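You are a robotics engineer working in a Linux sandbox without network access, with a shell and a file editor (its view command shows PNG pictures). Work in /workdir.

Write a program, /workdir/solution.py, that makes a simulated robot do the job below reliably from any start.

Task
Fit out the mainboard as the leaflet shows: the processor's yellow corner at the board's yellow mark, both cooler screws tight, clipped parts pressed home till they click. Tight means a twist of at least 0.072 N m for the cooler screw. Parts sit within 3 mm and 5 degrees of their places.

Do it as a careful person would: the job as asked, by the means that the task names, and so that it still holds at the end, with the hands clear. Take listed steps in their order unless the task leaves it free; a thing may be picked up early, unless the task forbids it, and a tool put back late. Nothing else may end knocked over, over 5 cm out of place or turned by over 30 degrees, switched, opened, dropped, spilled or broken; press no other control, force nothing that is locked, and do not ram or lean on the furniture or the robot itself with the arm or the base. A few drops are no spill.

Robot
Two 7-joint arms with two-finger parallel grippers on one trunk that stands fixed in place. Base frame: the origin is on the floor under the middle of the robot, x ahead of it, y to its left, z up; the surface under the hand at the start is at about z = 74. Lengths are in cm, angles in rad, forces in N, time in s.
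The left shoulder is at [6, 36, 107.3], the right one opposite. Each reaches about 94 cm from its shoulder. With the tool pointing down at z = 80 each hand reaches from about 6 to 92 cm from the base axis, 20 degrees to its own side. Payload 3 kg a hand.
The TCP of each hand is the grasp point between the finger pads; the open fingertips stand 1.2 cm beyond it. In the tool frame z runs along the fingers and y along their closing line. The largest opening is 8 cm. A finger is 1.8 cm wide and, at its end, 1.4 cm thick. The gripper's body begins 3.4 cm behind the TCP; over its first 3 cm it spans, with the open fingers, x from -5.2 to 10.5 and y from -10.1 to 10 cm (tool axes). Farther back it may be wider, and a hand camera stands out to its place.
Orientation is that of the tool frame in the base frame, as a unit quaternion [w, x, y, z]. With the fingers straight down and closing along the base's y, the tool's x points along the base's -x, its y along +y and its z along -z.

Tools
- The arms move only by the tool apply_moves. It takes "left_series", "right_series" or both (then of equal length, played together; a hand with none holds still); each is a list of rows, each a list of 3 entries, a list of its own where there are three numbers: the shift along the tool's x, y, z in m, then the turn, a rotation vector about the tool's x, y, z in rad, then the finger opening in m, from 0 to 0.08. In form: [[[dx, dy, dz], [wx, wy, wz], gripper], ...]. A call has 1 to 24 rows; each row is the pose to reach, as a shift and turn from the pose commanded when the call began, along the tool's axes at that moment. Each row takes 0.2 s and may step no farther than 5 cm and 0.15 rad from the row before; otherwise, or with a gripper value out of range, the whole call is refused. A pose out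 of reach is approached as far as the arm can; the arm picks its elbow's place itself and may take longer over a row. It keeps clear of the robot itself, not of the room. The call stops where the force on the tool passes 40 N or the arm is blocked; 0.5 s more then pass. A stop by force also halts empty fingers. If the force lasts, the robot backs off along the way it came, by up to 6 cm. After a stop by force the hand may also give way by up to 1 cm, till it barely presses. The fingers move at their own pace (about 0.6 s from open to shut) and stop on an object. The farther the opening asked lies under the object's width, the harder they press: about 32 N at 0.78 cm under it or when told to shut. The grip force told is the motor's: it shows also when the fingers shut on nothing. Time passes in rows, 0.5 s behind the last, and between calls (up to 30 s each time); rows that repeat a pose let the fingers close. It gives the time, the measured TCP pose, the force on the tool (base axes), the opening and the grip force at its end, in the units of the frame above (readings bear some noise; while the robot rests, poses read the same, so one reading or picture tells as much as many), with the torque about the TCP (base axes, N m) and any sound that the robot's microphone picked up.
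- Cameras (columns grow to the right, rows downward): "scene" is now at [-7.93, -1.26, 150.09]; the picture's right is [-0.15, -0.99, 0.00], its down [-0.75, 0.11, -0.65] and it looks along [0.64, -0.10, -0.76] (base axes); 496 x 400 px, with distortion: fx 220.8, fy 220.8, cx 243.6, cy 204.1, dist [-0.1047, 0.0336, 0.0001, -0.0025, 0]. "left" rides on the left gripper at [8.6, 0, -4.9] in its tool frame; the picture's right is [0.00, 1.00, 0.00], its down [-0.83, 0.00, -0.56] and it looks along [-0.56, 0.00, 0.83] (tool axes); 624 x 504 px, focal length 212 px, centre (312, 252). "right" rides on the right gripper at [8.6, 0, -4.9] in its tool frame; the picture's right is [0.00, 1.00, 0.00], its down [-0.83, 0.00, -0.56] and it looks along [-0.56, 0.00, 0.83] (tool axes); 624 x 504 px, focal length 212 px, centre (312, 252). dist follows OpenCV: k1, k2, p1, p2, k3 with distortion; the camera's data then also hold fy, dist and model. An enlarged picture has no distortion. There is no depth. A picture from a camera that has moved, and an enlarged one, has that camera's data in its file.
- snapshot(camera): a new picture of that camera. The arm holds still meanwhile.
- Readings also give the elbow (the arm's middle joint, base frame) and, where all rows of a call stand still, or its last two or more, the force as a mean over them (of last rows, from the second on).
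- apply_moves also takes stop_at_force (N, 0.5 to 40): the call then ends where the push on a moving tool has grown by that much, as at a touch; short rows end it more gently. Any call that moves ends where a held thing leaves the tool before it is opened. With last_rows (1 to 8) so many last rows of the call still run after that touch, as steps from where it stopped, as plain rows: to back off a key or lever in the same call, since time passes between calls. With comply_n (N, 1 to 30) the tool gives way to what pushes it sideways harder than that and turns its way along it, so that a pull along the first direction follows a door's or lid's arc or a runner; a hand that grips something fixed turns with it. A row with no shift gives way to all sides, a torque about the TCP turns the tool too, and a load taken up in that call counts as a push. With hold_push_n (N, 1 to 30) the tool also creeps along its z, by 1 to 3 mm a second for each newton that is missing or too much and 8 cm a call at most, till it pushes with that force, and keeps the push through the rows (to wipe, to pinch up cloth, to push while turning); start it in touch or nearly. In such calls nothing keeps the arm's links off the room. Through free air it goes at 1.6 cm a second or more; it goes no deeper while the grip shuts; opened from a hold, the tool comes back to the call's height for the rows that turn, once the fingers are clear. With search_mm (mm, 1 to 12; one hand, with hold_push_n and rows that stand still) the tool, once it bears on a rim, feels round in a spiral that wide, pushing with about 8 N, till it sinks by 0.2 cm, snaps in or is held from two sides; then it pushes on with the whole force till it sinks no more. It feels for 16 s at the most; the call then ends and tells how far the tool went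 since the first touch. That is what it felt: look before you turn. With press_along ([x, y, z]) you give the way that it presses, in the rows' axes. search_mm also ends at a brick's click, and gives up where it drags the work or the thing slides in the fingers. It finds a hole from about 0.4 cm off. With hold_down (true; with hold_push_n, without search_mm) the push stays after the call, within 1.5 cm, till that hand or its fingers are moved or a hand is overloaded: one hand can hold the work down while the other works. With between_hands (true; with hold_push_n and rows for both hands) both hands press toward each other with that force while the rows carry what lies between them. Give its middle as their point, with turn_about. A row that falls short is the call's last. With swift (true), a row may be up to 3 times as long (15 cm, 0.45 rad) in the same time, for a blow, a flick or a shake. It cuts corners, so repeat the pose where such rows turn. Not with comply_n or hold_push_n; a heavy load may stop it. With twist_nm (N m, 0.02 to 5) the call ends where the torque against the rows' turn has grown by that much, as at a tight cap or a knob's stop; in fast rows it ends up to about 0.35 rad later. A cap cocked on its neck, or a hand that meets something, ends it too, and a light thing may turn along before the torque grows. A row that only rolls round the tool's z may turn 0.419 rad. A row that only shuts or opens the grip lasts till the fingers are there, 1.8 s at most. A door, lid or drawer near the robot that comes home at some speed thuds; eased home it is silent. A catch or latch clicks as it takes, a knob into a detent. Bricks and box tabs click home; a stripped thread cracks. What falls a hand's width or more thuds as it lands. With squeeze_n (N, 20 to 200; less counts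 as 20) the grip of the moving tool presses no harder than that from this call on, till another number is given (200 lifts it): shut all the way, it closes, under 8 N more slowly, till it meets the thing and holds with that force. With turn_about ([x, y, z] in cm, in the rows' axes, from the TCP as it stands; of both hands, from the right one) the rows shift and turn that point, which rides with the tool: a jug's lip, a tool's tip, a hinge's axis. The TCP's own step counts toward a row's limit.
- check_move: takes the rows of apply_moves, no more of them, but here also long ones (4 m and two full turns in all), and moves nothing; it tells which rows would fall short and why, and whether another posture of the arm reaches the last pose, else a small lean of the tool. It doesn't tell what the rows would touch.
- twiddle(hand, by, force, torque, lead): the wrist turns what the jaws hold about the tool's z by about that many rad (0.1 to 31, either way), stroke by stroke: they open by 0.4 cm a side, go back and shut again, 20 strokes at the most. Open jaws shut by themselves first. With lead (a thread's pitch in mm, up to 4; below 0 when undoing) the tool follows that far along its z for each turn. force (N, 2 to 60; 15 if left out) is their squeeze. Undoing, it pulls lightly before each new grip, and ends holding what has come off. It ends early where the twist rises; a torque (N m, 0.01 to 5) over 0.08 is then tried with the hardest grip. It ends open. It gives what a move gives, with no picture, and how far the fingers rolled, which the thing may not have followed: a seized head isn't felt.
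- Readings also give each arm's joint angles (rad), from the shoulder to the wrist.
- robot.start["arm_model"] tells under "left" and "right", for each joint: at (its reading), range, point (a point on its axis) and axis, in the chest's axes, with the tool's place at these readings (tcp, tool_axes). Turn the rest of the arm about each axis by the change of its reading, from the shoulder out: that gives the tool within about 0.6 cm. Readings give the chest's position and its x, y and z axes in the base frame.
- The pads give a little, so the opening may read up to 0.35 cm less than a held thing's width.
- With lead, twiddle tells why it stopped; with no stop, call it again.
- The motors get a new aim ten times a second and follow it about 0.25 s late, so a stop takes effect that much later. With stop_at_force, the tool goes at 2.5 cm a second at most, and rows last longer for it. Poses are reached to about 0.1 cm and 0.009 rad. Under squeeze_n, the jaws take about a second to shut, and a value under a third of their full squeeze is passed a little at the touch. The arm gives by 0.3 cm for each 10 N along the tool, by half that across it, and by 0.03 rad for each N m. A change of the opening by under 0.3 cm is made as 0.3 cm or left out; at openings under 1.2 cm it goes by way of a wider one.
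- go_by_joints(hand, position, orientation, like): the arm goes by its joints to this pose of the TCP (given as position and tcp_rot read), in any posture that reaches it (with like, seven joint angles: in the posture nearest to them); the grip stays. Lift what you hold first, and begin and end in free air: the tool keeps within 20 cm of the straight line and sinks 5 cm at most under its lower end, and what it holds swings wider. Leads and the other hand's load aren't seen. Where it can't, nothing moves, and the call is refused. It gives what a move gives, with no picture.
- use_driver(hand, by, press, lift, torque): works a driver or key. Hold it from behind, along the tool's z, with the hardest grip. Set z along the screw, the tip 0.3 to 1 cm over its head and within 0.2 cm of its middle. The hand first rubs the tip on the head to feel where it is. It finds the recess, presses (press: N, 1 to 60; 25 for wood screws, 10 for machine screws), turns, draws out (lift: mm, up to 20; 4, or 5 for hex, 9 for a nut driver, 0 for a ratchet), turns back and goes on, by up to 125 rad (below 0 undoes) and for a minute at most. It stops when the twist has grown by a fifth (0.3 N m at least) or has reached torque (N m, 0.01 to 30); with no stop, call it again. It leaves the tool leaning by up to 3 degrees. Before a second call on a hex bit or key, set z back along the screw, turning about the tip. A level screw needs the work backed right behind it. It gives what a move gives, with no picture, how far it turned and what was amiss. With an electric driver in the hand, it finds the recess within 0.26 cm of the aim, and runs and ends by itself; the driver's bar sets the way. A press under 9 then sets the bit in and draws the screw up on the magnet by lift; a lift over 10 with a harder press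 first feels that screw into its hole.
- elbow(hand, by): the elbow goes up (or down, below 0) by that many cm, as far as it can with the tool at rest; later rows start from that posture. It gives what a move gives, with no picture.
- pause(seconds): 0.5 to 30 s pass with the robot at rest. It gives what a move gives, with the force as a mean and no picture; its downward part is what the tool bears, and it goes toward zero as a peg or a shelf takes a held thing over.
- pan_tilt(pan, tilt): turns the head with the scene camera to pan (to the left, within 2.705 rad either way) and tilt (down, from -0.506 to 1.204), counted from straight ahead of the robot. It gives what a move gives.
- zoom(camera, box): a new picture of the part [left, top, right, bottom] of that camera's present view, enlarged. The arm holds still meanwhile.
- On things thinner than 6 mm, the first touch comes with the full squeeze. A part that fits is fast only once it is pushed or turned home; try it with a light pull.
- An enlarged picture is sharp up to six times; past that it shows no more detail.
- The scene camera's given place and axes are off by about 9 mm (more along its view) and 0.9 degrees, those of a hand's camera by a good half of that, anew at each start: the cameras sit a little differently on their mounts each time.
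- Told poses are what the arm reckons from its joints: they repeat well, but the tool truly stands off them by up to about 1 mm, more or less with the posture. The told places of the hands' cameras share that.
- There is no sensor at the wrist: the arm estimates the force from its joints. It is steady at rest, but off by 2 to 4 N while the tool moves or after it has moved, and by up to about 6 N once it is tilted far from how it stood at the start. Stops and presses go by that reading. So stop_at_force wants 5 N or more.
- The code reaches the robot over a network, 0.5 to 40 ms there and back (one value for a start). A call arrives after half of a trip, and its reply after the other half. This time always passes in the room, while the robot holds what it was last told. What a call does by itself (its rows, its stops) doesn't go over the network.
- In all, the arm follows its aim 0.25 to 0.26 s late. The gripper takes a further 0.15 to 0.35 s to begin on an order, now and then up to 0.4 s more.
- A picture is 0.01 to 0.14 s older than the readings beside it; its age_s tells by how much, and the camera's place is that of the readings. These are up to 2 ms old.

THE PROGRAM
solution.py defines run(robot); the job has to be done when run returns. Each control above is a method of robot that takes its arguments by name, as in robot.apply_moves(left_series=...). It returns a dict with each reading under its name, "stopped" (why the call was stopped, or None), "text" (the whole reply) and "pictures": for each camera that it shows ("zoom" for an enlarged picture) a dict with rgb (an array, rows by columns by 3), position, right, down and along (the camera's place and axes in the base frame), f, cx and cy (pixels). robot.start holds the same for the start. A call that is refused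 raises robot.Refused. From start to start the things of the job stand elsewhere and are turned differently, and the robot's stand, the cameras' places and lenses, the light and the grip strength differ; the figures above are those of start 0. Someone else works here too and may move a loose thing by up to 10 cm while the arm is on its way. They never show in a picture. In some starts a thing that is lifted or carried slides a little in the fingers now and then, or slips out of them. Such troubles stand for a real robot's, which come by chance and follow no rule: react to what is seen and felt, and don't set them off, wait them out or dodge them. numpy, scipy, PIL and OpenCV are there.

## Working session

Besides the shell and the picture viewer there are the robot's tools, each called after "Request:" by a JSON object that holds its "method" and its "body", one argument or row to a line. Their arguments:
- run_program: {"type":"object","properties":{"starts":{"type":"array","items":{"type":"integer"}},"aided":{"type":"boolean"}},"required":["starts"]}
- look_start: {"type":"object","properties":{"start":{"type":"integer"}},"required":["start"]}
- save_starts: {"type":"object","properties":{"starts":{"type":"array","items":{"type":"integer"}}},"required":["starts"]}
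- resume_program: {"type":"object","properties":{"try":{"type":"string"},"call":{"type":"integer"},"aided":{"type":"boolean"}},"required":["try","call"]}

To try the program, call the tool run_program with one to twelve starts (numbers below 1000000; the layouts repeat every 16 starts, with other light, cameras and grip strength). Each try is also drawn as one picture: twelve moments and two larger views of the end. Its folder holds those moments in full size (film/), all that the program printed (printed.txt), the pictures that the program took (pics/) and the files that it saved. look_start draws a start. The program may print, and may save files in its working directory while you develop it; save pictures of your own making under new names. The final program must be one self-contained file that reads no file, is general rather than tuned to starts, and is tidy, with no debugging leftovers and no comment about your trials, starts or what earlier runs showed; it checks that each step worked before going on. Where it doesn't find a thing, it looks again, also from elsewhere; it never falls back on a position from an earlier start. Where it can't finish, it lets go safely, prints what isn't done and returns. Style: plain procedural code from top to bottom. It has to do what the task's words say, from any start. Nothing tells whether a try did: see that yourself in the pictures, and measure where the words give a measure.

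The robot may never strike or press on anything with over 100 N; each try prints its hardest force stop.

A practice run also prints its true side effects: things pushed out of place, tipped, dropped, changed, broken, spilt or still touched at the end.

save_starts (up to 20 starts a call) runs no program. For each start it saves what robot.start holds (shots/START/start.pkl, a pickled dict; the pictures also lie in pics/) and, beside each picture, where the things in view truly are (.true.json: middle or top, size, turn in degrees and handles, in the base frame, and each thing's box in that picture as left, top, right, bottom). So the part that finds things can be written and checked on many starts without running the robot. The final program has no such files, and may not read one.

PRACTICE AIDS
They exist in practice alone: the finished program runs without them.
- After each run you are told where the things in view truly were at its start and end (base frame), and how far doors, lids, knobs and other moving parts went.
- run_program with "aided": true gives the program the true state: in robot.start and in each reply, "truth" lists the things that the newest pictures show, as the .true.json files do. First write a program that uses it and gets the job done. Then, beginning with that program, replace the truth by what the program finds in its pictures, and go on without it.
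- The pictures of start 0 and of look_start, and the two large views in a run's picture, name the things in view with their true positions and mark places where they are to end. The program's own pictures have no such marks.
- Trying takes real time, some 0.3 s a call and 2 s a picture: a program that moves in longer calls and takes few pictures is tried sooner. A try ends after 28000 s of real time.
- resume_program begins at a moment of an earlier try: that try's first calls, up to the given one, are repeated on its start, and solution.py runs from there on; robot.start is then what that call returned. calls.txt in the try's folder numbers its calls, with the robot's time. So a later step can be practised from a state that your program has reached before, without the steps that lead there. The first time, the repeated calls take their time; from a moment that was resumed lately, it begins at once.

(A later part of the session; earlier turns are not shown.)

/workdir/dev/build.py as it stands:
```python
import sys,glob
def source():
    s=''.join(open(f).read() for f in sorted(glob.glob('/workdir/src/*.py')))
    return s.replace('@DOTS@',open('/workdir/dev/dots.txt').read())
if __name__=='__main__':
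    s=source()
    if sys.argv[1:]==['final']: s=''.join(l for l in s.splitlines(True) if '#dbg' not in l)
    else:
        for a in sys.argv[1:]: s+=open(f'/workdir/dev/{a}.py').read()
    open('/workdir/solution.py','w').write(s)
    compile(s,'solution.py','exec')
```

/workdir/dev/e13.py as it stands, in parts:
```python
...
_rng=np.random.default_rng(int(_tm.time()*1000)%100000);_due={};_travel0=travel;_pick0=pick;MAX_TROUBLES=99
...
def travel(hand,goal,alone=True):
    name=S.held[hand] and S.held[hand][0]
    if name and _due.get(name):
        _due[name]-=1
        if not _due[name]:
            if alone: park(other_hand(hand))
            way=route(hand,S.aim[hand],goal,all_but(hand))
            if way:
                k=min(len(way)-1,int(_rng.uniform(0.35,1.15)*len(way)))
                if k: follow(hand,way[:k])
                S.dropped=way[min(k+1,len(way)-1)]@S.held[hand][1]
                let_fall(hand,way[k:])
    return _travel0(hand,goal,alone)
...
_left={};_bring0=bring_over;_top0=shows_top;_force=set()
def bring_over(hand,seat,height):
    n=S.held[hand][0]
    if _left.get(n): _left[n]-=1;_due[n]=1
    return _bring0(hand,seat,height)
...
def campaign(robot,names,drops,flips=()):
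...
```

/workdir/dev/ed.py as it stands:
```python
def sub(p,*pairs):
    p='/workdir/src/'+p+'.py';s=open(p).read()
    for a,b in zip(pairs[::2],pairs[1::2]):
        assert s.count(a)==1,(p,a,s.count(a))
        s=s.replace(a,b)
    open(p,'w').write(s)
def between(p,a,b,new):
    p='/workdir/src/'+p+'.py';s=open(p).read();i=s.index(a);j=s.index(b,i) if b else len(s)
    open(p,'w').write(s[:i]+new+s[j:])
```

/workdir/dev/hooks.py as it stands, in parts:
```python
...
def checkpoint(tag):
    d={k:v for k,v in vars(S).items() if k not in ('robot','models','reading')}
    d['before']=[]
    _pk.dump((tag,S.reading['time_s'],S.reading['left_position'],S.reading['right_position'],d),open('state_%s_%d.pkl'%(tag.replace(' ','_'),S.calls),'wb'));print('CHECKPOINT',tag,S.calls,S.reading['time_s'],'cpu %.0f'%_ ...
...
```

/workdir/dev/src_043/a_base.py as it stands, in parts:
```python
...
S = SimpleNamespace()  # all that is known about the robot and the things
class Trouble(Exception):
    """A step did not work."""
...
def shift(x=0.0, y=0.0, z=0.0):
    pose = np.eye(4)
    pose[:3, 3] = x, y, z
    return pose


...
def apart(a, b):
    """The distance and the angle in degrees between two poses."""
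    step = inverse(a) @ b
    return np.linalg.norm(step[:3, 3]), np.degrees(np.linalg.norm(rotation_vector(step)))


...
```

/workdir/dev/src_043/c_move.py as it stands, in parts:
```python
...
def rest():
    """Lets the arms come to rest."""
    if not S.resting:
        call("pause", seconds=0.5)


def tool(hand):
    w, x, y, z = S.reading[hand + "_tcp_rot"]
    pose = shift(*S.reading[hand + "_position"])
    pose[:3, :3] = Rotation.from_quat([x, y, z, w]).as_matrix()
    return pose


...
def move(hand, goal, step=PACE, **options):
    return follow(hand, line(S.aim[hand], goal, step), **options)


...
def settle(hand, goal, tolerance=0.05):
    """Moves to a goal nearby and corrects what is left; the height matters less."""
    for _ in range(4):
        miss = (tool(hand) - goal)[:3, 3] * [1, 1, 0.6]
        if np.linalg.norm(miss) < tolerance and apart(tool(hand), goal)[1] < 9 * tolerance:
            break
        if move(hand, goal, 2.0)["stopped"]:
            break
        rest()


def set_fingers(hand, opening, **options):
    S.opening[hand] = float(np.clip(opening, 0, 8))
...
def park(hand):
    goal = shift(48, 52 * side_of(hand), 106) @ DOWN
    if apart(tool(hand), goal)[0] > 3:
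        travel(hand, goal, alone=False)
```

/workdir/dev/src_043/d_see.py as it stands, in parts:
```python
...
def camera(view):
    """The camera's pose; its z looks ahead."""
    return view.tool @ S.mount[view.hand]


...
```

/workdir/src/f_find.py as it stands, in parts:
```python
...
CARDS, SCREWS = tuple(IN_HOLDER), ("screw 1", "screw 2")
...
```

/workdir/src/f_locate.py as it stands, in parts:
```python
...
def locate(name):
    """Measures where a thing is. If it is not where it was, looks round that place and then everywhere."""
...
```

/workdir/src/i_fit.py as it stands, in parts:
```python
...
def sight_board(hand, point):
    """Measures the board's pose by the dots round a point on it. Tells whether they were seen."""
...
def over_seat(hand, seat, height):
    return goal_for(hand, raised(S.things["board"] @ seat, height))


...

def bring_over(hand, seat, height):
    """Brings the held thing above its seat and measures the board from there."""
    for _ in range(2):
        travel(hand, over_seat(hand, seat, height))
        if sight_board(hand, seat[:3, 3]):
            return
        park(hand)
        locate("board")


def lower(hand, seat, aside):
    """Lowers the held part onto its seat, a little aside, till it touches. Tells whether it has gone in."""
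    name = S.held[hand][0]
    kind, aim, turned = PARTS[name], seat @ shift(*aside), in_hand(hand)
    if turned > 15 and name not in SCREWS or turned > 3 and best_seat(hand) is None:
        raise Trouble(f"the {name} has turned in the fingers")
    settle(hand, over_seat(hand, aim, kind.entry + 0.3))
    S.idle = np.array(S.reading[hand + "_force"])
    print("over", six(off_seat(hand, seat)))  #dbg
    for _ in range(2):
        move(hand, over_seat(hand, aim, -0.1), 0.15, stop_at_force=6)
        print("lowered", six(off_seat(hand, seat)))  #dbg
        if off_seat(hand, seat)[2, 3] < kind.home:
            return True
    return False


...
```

View /tmp/a.png

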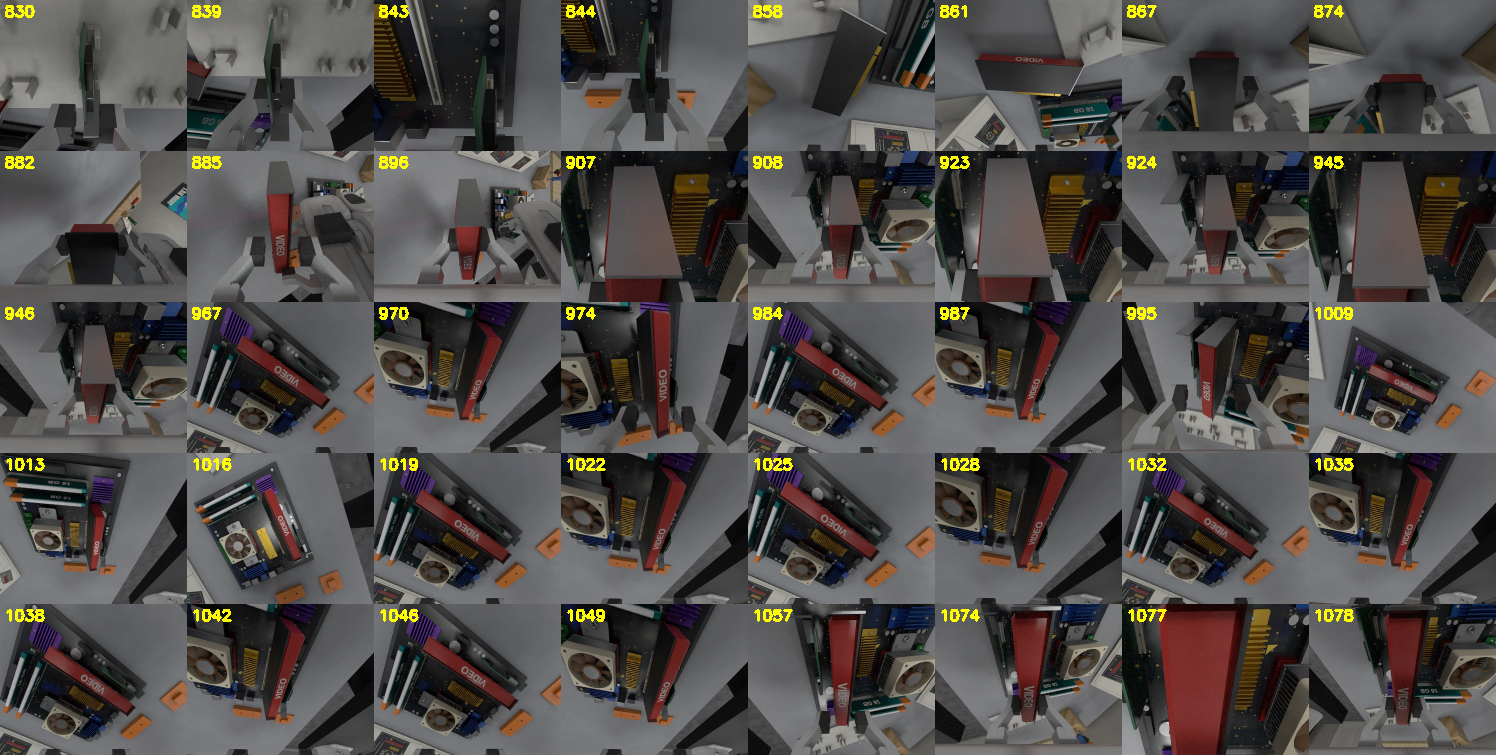

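```bash
cd /workdir && cat > /tmp/e3.py <<'E'
exec(open('dev/ed.py').read())
between('i_fit','def bring_over(','def lower(','''def bring_over(hand, seat, height):
    """Brings the held thing above its seat and measures the board from there.

    If the thing hides the dots, the board is measured from a little aside, else with the other hand's camera.
    """
    for aside in (shift(), shift(0, 4, 5), shift(0, -4, 5)):
        try:
            travel(hand, over_seat(hand, aside @ seat, height))
        except NoWay:
            continue
        if sight_board(hand, seat[:3, 3]):
            break
    else:
        park(hand)
        locate("board")
    if apart(tool(hand), over_seat(hand, seat, height))[0] > 1:
        travel(hand, over_seat(hand, seat, height))


''')
sub('c_move','''        if move(hand, goal, 2.0)["stopped"]:
            break
        rest()
''','''        if move(hand, goal, 2.0)["stopped"]:
            break
        rest()
    if apart(tool(hand), goal)[0] > 0.6:
        raise Trouble(f"the {hand} hand is held up")
''')
E
python3 /tmp/e3.py
cat > dev/e16.py <<'E'

# cards only, one drop each, anywhere on the carry
_U=_rng.uniform
def trouble_seen(t):
    c=_cnt.setdefault(S.now,[]);c.append('%d %s'%(S.calls,str(t)[-42:]));checkpoint('trouble') if 'DROPPED' not in str(t) else 0
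    if len(c)>=7 or sum('not to be seen' in x for x in c)>=2: raise Enough
@guarded
def run(robot): campaign(robot,CARDS,dict.fromkeys(CARDS,1))
E
sed -i 's/_rng.uniform(0.35,1.15)/_rng.uniform(0.1,1.1)/' dev/e13.py
python3 dev/build.py hooks e13 e16
```

```text
(no output)
```

Request:
{"method": "run_program", "body": {
  "starts": [272,274,275,277,279,281,283,286],
  "aided": true
}}

```text
start 272: the program ran to its end; ended at 1320 s after 832 calls; force stops 0; side effects: none; picture: runs/045_start272/film.png
truly, at the start (base frame, cm): bare mainboard middle [58.6, -14.3, 76.1], turned 173.0 degrees; processor middle [49.0, 10.0, 75.7], turned -98.0 degrees; socket frame middle [48.8, 25.1, 74.4], turned 145.0 degrees; processor cooler middle [77.3, 13.7, 75.8], turned 142.0 degrees; tall regulator heat sink middle [58.9, 24.4, 75.1], turned 93.0 degrees; low regulator heat sink middle [58.6, 15.9, 74.7], turned 134.0 degrees; chipset heat sink middle [50.0, 34.4, 74.6], turned -69.0 degrees; drive heat sink middle [65.2, 15.9, 74.5], turned -102.0 degrees; cooler screw middle [58.1, 9.4, 74.4], turned 166.0 degrees; cooler screw middle [48.7, 1.4, 74.4], turned -116.0 degrees; cooler fan middle [73.0, 31.4, 74.7], turned 85.0 degrees; memory stick middle [48.7, -44.0, 76.3], turned -171.0 degrees; memory stick middle [53.0, -43.4, 76.3], turned -171.0 degrees; video card middle [64.0, -52.2, 75.6], turned -22.0 degrees; network card middle [59.1, -43.0, 77.6], turned -81.0 degrees; screw block middle [60.3, 4.5, 74.7], turned 0.0 degrees
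truly, at the end (base frame, cm): bare mainboard middle [59.4, -14.6, 76.1], turned 174.0 degrees; processor middle [49.0, 10.0, 75.7], turned -98.0 degrees; socket frame middle [48.8, 25.1, 74.4], turned 145.0 degrees; processor cooler middle [77.3, 13.7, 75.8], turned 142.0 degrees; tall regulator heat sink middle [58.9, 24.4, 75.1], turned 93.0 degrees; low regulator heat sink middle [58.6, 15.9, 74.7], turned 134.0 degrees; chipset heat sink middle [50.0, 34.4, 74.6], turned -69.0 degrees; drive heat sink middle [65.2, 15.9, 74.5], turned -102.0 degrees; cooler screw middle [58.1, 9.4, 74.4], turned 166.0 degrees; cooler screw middle [48.7, 1.4, 74.4], turned -116.0 degrees; cooler fan middle [73.0, 31.4, 74.7], turned 85.0 degrees; memory stick middle [52.6, -16.7, 77.6], turned 174.0 degrees; memory stick middle [50.2, -16.5, 77.7], turned 174.0 degrees; video card middle [61.4, -9.4, 79.2], turned 174.0 degrees; network card middle [65.7, -5.7, 78.8], turned 174.0 degrees; card holder middle [59.0, -43.5, 75.4], turned -81.0 degrees
memory 1 OK 61 1 ['171  has to be gripped anew to be pressed home']
memory 2 FAILED 225 1 ['356  has to be gripped anew to be pressed home', '374 the fingers met something', '407 e fingers did not get hold of the memory 2']
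network card OK 544 1 ['596 etwork card has slipped out of the fingers']
832 done 3

start 274: the program ran to its end; ended at 884 s after 519 calls; force stops 0; side effects: none; picture: runs/045_start274/film.png
truly, at the start (base frame, cm): bare mainboard middle [51.8, -10.0, 76.1], turned -90.0 degrees; processor middle [38.4, 10.9, 75.7], turned -90.0 degrees; socket frame middle [35.2, -2.4, 74.4], turned -53.0 degrees; processor cooler middle [59.8, 18.2, 75.8], turned -87.0 degrees; tall regulator heat sink middle [46.3, 17.4, 75.1], turned -160.0 degrees; low regulator heat sink middle [67.0, 0.2, 74.7], turned -76.0 degrees; chipset heat sink middle [70.9, 25.7, 74.6], turned -65.0 degrees; drive heat sink middle [46.3, 35.8, 74.5], turned 36.0 degrees; cooler screw middle [53.2, 15.2, 74.4], turned -102.0 degrees; cooler fan middle [37.1, 23.3, 74.7], turned 34.0 degrees; memory stick middle [36.2, -40.0, 76.3], turned -164.0 degrees; memory stick middle [40.4, -38.7, 76.3], turned -164.0 degrees; video card middle [62.0, -27.7, 75.4], turned -14.0 degrees; network card middle [46.3, -37.5, 77.6], turned -73.0 degrees; cross screwdriver middle [68.4, -46.0, 84.1], turned -52.0 degrees; electric cross screwdriver middle [73.5, -52.7, 89.9], turned -52.0 degrees
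truly, at the end (base frame, cm): bare mainboard middle [51.8, -9.9, 76.1], turned -90.0 degrees; processor middle [38.4, 10.9, 75.7], turned -90.0 degrees; socket frame middle [35.2, -2.4, 74.4], turned -53.0 degrees; processor cooler middle [59.8, 18.2, 75.8], turned -87.0 degrees; tall regulator heat sink middle [46.3, 17.4, 75.1], turned -160.0 degrees; low regulator heat sink middle [67.0, 0.2, 74.7], turned -76.0 degrees; chipset heat sink middle [70.9, 25.7, 74.6], turned -65.0 degrees; drive heat sink middle [46.3, 35.8, 74.5], turned 36.0 degrees; cooler screw middle [53.2, 15.2, 74.4], turned -102.0 degrees; cooler fan middle [37.1, 23.3, 74.7], turned 34.0 degrees; memory stick middle [54.6, -16.5, 77.6], turned -90.0 degrees; memory stick middle [54.6, -18.9, 77.6], turned -90.0 degrees; video card middle [46.4, -8.4, 79.2], turned -90.0 degrees; network card middle [42.4, -4.5, 78.9], turned -89.0 degrees; cross screwdriver middle [68.4, -46.0, 84.1], turned -52.0 degrees; electric cross screwdriver middle [73.5, -52.7, 89.9], turned -52.0 degrees
video card OK 317 1 ['438 fingers did not get hold of the video card', '460 fingers did not get hold of the video card']
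519 done 4

start 275: the program ran to its end; ended at 1119 s after 702 calls; force stops 0; side effects: none; picture: runs/045_start275/film.png
truly, at the start (base frame, cm): bare mainboard middle [51.9, -14.4, 76.1], turned 1.0 degrees; processor middle [42.2, 8.2, 75.7], turned -100.0 degrees; socket frame middle [52.7, 17.6, 74.4], turned -77.0 degrees; processor cooler middle [72.5, 8.0, 75.8], turned -72.0 degrees; tall regulator heat sink middle [47.9, 36.4, 75.1], turned 63.0 degrees; low regulator heat sink middle [66.7, 22.9, 74.7], turned -32.0 degrees; chipset heat sink middle [39.9, 21.2, 74.6], turned 83.0 degrees; drive heat sink middle [72.7, -15.4, 74.5], turned -84.0 degrees; cooler screw middle [61.1, 11.5, 74.4], turned 6.0 degrees; cooler screw middle [44.4, 1.4, 74.4], turned -96.0 degrees; cooler fan middle [89.4, 14.9, 74.7], turned -86.0 degrees; memory stick middle [42.2, -45.3, 76.3], turned -166.0 degrees; memory stick middle [46.5, -44.2, 76.3], turned -166.0 degrees; video card middle [66.9, -34.7, 75.4], turned -37.0 degrees; network card middle [52.4, -43.2, 77.6], turned -76.0 degrees; cross screwdriver middle [74.0, -49.9, 84.1], turned -85.0 degrees
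truly, at the end (base frame, cm): bare mainboard middle [51.8, -14.4, 76.1], turned 1.0 degrees; processor middle [42.2, 8.2, 75.7], turned -100.0 degrees; socket frame middle [52.7, 17.6, 74.4], turned -77.0 degrees; processor cooler middle [72.5, 8.0, 75.8], turned -72.0 degrees; tall regulator heat sink middle [47.9, 36.4, 75.1], turned 63.0 degrees; low regulator heat sink middle [66.7, 22.9, 74.7], turned -32.0 degrees; chipset heat sink middle [39.9, 21.2, 74.6], turned 83.0 degrees; drive heat sink middle [72.7, -15.4, 74.5], turned -84.0 degrees; cooler screw middle [61.1, 11.5, 74.4], turned 6.0 degrees; cooler screw middle [44.4, 1.4, 74.4], turned -96.0 degrees; cooler fan middle [89.4, 14.9, 74.7], turned -86.0 degrees; memory stick middle [58.4, -11.5, 77.6], turned 1.0 degrees; memory stick middle [60.8, -11.5, 77.6], turned 1.0 degrees; video card middle [50.4, -19.8, 79.2], turned 1.0 degrees; network card middle [47.0, -27.6, 74.8], turned 2.0 degrees; electric cross screwdriver middle [74.7, -58.2, 89.9], turned -85.0 degrees
memory 2 OK 143 1 ['322  has to be gripped anew to be pressed home']
video card OK 442 1 ['526 fingers did not get hold of the video card']
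702 done 4

start 277: the program ran to its end; ended at 1183 s after 723 calls; force stops 0; side effects: none; picture: runs/045_start277/film.png
truly, at the start (base frame, cm): bare mainboard middle [55.7, -10.1, 76.1], turned 4.0 degrees; processor middle [44.9, 7.0, 75.7], turned -81.0 degrees; socket frame middle [45.0, 21.2, 74.4], turned -138.0 degrees; processor cooler middle [73.7, 11.1, 75.8], turned -107.0 degrees; tall regulator heat sink middle [54.3, 20.3, 75.1], turned -86.0 degrees; low regulator heat sink middle [76.9, -4.8, 74.7], turned 18.0 degrees; chipset heat sink middle [56.4, 39.6, 74.6], turned -96.0 degrees; drive heat sink middle [72.6, 33.7, 74.5], turned 76.0 degrees; cooler screw middle [53.9, 6.5, 75.5], turned -71.0 degrees; cooler screw middle [56.3, 16.2, 74.4], turned 82.0 degrees; cooler fan middle [56.7, 30.2, 74.7], turned -37.0 degrees; memory stick middle [47.8, -34.6, 76.3], turned 165.0 degrees; memory stick middle [52.1, -35.7, 76.3], turned 165.0 degrees; video card middle [61.1, -42.9, 77.0], turned 76.0 degrees; network card middle [57.7, -37.7, 77.6], turned -105.0 degrees; card holder middle [57.6, -38.2, 75.4], turned -105.0 degrees
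truly, at the end (base frame, cm): bare mainboard middle [55.6, -10.0, 76.1], turned 4.0 degrees; processor middle [44.9, 7.0, 75.7], turned -81.0 degrees; socket frame middle [45.0, 21.2, 74.4], turned -138.0 degrees; processor cooler middle [73.7, 11.1, 75.8], turned -107.0 degrees; tall regulator heat sink middle [54.3, 20.3, 75.1], turned -86.0 degrees; low regulator heat sink middle [76.9, -4.8, 74.7], turned 18.0 degrees; chipset heat sink middle [56.4, 39.6, 74.6], turned -96.0 degrees; drive heat sink middle [72.6, 33.7, 74.5], turned 76.0 degrees; cooler screw middle [53.9, 6.5, 75.5], turned -71.0 degrees; cooler screw middle [56.3, 16.2, 74.4], turned 82.0 degrees; cooler fan middle [56.7, 30.2, 74.7], turned -37.0 degrees; memory stick middle [61.9, -6.8, 77.6], turned 4.0 degrees; memory stick middle [64.3, -6.6, 77.6], turned 4.0 degrees; video card middle [54.5, -15.5, 79.2], turned 4.0 degrees; network card middle [59.4, -31.2, 75.3], turned -103.0 degrees; card holder middle [57.7, -38.2, 75.4], turned -105.0 degrees
memory 2 OK 180 1 ['299  has to be gripped anew to be pressed home']
network card FAILED 337 0 ['359 etwork card has slipped out of the fingers', '466 the network card is not to be seen', '565 the network card is not to be seen']
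video card OK 565 1 ['630 the fingers met something', '646 the fingers met something']
723 done 3

start 279: the program ran to its end; ended at 1113 s after 663 calls; force stops 0; side effects: none; picture: runs/045_start279/film.png
truly, at the start (base frame, cm): bare mainboard middle [42.1, -12.3, 76.1], turned 177.0 degrees; processor middle [35.8, 4.7, 75.7], turned -94.0 degrees; socket frame middle [35.7, 13.5, 74.4], turned -88.0 degrees; processor cooler middle [70.2, 17.0, 75.8], turned -8.0 degrees; tall regulator heat sink middle [47.7, 31.8, 75.1], turned -64.0 degrees; low regulator heat sink middle [66.5, -21.0, 74.7], turned 59.0 degrees; chipset heat sink middle [41.3, 23.4, 74.6], turned -62.0 degrees; drive heat sink middle [61.6, -2.8, 74.5], turned 133.0 degrees; cooler screw middle [57.2, 11.3, 74.4], turned 92.0 degrees; cooler screw middle [49.6, 13.8, 74.4], turned -48.0 degrees; cooler fan middle [67.8, 28.1, 74.7], turned -128.0 degrees; memory stick middle [35.0, -43.8, 76.3], turned -179.0 degrees; memory stick middle [39.4, -43.7, 76.3], turned -179.0 degrees; video card middle [60.7, -34.6, 75.5], turned 52.0 degrees; network card middle [45.4, -44.2, 77.6], turned -89.0 degrees; cross screwdriver middle [67.2, -53.5, 84.1], turned -82.0 degrees
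truly, at the end (base frame, cm): bare mainboard middle [42.1, -12.3, 76.1], turned 177.0 degrees; processor middle [35.4, 4.8, 75.7], turned -89.0 degrees; socket frame middle [35.4, 13.7, 74.4], turned -90.0 degrees; processor cooler middle [70.2, 17.0, 75.8], turned -8.0 degrees; tall regulator heat sink middle [47.7, 31.8, 75.1], turned -64.0 degrees; low regulator heat sink middle [66.5, -21.0, 74.7], turned 59.0 degrees; chipset heat sink middle [41.3, 23.4, 74.6], turned -62.0 degrees; drive heat sink middle [61.6, -2.8, 74.5], turned 133.0 degrees; cooler screw middle [39.0, 15.1, 74.4], turned -170.0 degrees; cooler fan middle [67.8, 28.1, 74.7], turned -128.0 degrees; memory stick middle [35.3, -14.7, 77.6], turned 177.0 degrees; memory stick middle [33.0, -14.6, 77.6], turned 177.0 degrees; video card middle [43.8, -7.0, 79.2], turned 177.0 degrees; network card middle [48.0, -3.2, 78.8], turned 177.0 degrees; electric cross screwdriver middle [68.3, -61.8, 89.9], turned -82.0 degrees; cross screwdriver middle [67.2, -53.5, 84.1], turned -82.0 degrees
memory 2 OK 146 1 ['268 the fingers met something', '357  has to be gripped anew to be pressed home']
663 done 4

start 281: the program ran to its end; ended at 1428 s after 817 calls; force stops 2, the hardest at 40 N; side effects: none; picture: runs/045_start281/film.png
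truly, at the start (base frame, cm): bare mainboard middle [73.0, -0.8, 76.1], turned -90.0 degrees; processor middle [61.5, 27.1, 75.7], turned -78.0 degrees; socket frame middle [55.8, -11.0, 74.4], turned -61.0 degrees; processor cooler middle [81.9, 39.5, 75.8], turned -87.0 degrees; tall regulator heat sink middle [57.2, 16.8, 75.1], turned -136.0 degrees; chipset heat sink middle [64.9, 42.5, 74.6], turned 45.0 degrees; drive heat sink middle [56.6, 8.6, 74.5], turned 132.0 degrees; cooler screw middle [73.6, 14.8, 74.4], turned -155.0 degrees; cooler screw middle [79.6, 30.8, 74.4], turned 127.0 degrees; cooler fan middle [93.0, 36.7, 74.7], turned -149.0 degrees; memory stick middle [63.3, -25.9, 76.3], turned 166.0 degrees; memory stick middle [67.6, -27.0, 76.3], turned 166.0 degrees; video card middle [75.6, -38.8, 75.7], turned 152.0 degrees; network card middle [73.2, -29.0, 77.6], turned -104.0 degrees; card holder middle [73.2, -29.4, 75.4], turned -104.0 degrees; processor rest middle [61.5, 27.1, 74.7], turned -78.0 degrees
truly, at the end (base frame, cm): bare mainboard middle [73.0, -0.8, 76.1], turned -90.0 degrees; processor middle [61.5, 27.1, 75.7], turned -78.0 degrees; socket frame middle [55.3, -11.4, 74.4], turned -66.0 degrees; processor cooler middle [81.9, 39.5, 75.8], turned -87.0 degrees; tall regulator heat sink middle [57.2, 16.8, 75.1], turned -136.0 degrees; low regulator heat sink middle [78.2, 51.8, 74.7], turned 176.0 degrees; chipset heat sink middle [64.9, 42.5, 74.6], turned 45.0 degrees; drive heat sink middle [56.6, 8.6, 74.5], turned 132.0 degrees; cooler screw middle [73.6, 14.8, 74.4], turned -155.0 degrees; cooler fan middle [93.0, 36.7, 74.7], turned -149.0 degrees; memory stick middle [75.7, -7.4, 77.6], turned -91.0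 degrees; memory stick middle [77.0, -18.1, 74.3], turned 106.0 degrees; video card middle [19.6, -10.9, 5.6], turned -169.0 degrees; network card middle [63.6, 4.7, 78.8], turned -90.0 degrees; processor rest middle [61.5, 27.1, 74.7], turned -78.0 degrees; card holder middle [72.9, -33.4, 75.4], turned -96.0 degrees
truly, parts that move: way bar (green end pushed in: it drives in; red: o slides from -5 (shut) to 5 (open) mm: 5 at the start, 5 to 5 on the way, 5 at the end
memory 2 FAILED 186 1 ['271 e fingers did not get hold of the memory 2', '301 e fingers did not get hold of the memory 2', '339 e fingers did not get hold of the memory 2']
video card FAILED 522 1 ['541 the fingers met something', '558 the fingers met something', '715 the video card is not to be seen']
817 done 2

start 283: the program ran to its end; ended at 1491 s after 953 calls; force stops 1, the hardest at 40 N; side effects: none; picture: runs/045_start283/film.png
truly, at the start (base frame, cm): bare mainboard middle [67.1, -3.1, 76.1], turned -175.0 degrees; processor middle [57.5, 15.6, 75.7], turned -57.0 degrees; socket frame middle [78.8, 27.7, 74.4], turned -153.0 degrees; processor cooler middle [90.8, 27.3, 75.8], turned -155.0 degrees; tall regulator heat sink middle [54.3, 25.6, 75.1], turned 36.0 degrees; low regulator heat sink middle [85.7, 35.8, 74.7], turned 162.0 degrees; chipset heat sink middle [55.8, 39.1, 74.6], turned -66.0 degrees; drive heat sink middle [69.9, 39.9, 74.5], turned 55.0 degrees; cooler screw middle [64.6, 21.4, 74.4], turned 4.0 degrees; cooler screw middle [78.7, 15.4, 74.4], turned -128.0 degrees; cooler fan middle [83.9, 44.3, 74.7], turned 100.0 degrees; memory stick middle [61.5, -30.6, 76.3], turned 177.0 degrees; memory stick middle [65.9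, -30.8, 76.3], turned 177.0 degrees; video card middle [72.4, -18.9, 75.1], turned 1.0 degrees; network card middle [71.8, -31.7, 77.6], turned -93.0 degrees; card holder middle [71.8, -32.2, 75.4], turned -93.0 degrees
truly, at the end (base frame, cm): bare mainboard middle [67.7, -3.9, 76.1], turned -172.0 degrees; processor middle [57.5, 15.6, 75.7], turned -57.0 degrees; socket frame middle [78.8, 27.7, 74.4], turned -153.0 degrees; processor cooler middle [90.8, 27.3, 75.8], turned -155.0 degrees; tall regulator heat sink middle [54.3, 25.6, 75.1], turned 36.0 degrees; low regulator heat sink middle [85.7, 35.8, 74.7], turned 162.0 degrees; chipset heat sink middle [55.8, 39.1, 74.6], turned -66.0 degrees; drive heat sink middle [69.9, 39.9, 74.5], turned 55.0 degrees; cooler fan middle [83.9, 44.3, 74.7], turned 100.0 degrees; memory stick middle [61.6, -7.6, 77.6], turned -172.0 degrees; memory stick middle [59.2, -8.0, 77.6], turned -172.0 degrees; video card middle [68.4, 1.6, 79.2], turned -172.0 degrees; network card middle [71.8, 6.1, 78.8], turned -171.0 degrees; card holder middle [71.8, -32.4, 75.4], turned -93.0 degrees
memory 1 OK 64 1 ['176  has to be gripped anew to be pressed home']
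memory 2 OK 221 1 ['305 e fingers did not get hold of the memory 2', '329 the fingers met something', '473  has to be gripped anew to be pressed home']
video card OK 712 1 ['823 fingers did not get hold of the video card', '841 fingers did not get hold of the video card']
953 done 4

start 286: the program ran to its end; ended at 858 s after 551 calls; force stops 0; side effects: none; picture: runs/045_start286/film.png
truly, at the start (base frame, cm): bare mainboard middle [64.3, -2.9, 76.1], turned -88.0 degrees; processor middle [54.0, 15.0, 75.7], turned -89.0 degrees; socket frame middle [48.8, 26.8, 74.4], turned 57.0 degrees; processor cooler middle [89.9, 25.7, 75.8], turned 73.0 degrees; tall regulator heat sink middle [49.1, 46.5, 75.1], turned 150.0 degrees; low regulator heat sink middle [84.7, 43.1, 74.7], turned 9.0 degrees; chipset heat sink middle [66.8, 22.8, 74.6], turned 177.0 degrees; drive heat sink middle [64.5, 41.4, 74.5], turned 114.0 degrees; cooler screw middle [56.6, 21.0, 74.4], turned -78.0 degrees; cooler screw middle [75.3, 18.0, 74.4], turned -37.0 degrees; cooler fan middle [74.6, 39.1, 74.7], turned 40.0 degrees; memory stick middle [53.1, -33.2, 76.3], turned -167.0 degrees; memory stick middle [57.3, -32.2, 76.3], turned -167.0 degrees; video card middle [70.7, -29.5, 78.0], turned -77.0 degrees; network card middle [63.3, -31.4, 77.6], turned -77.0 degrees; card holder middle [63.5, -31.9, 75.4], turned -77.0 degrees
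truly, at the end (base frame, cm): bare mainboard middle [64.3, -2.9, 76.1], turned -88.0 degrees; processor middle [54.0, 15.0, 75.7], turned -89.0 degrees; socket frame middle [48.8, 26.8, 74.4], turned 57.0 degrees; processor cooler middle [89.9, 25.7, 75.8], turned 73.0 degrees; tall regulator heat sink middle [49.1, 46.5, 75.1], turned 150.0 degrees; low regulator heat sink middle [84.7, 43.1, 74.7], turned 9.0 degrees; chipset heat sink middle [66.8, 22.8, 74.6], turned 177.0 degrees; drive heat sink middle [64.5, 41.4, 74.5], turned 114.0 degrees; cooler screw middle [56.6, 21.0, 74.4], turned -78.0 degrees; cooler fan middle [74.6, 39.1, 74.7], turned 40.0 degrees; memory stick middle [67.3, -9.4, 77.6], turned -88.0 degrees; memory stick middle [67.4, -11.8, 77.6], turned -88.0 degrees; video card middle [58.9, -1.6, 79.2], turned -88.0 degrees; network card middle [54.7, 2.2, 78.8], turned -88.0 degrees; card holder middle [63.3, -31.9, 75.4], turned -77.0 degrees; electric cross screwdriver middle [89.8, -47.9, 89.9], turned -68.0 degrees
memory 2 OK 166 1 ['320  has to be gripped anew to be pressed home']
551 done 4
```

```bash
cd /workdir; ls; ls dev; wc -l src/*
```

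```text
dev
pics
runs
shots
solution.py
src
start0
ana.py
ba.py
ba0.pkl
ba2.py
ba3.py
base.pkl
build.py
col.py
d.sh
dots.txt
e1.py
e10.py
e11.py
e12.py
e13.py
e14.py
e15.py
e16.py
e2.py
e3.py
e4.py
e5.py
e6.py
e7.py
e8.py
e9.py
ed.py
final_044.py
hooks.py
lib0.py
lint.py
m12.pkl
mb2.py
mboard.py
mcards.py
md.py
md2.py
meas.py
mh.py
mont.py
mparts.py
off.py
pv.py
s.sh
src_043
sv.py
t1.py
t10.py
t11.py
t2.py
t20.py
t21.py
t3.py
t4.py
t5.py
t6.py
t7.py
t8.py
t8b.py
t9.py
truthtab.py
v.py
    92 src/a_base.py
   225 src/b_models.py
    69 src/c1_arm.py
    65 src/c2_clear.py
   247 src/c_move.py
   378 src/d_see.py
    68 src/e_look.py
   259 src/f_find.py
   230 src/f_locate.py
   367 src/g_plan.py
   213 src/h_hold.py
   253 src/i_fit.py
   108 src/j_screws.py
    50 src/k_run.py
  2624 total
```

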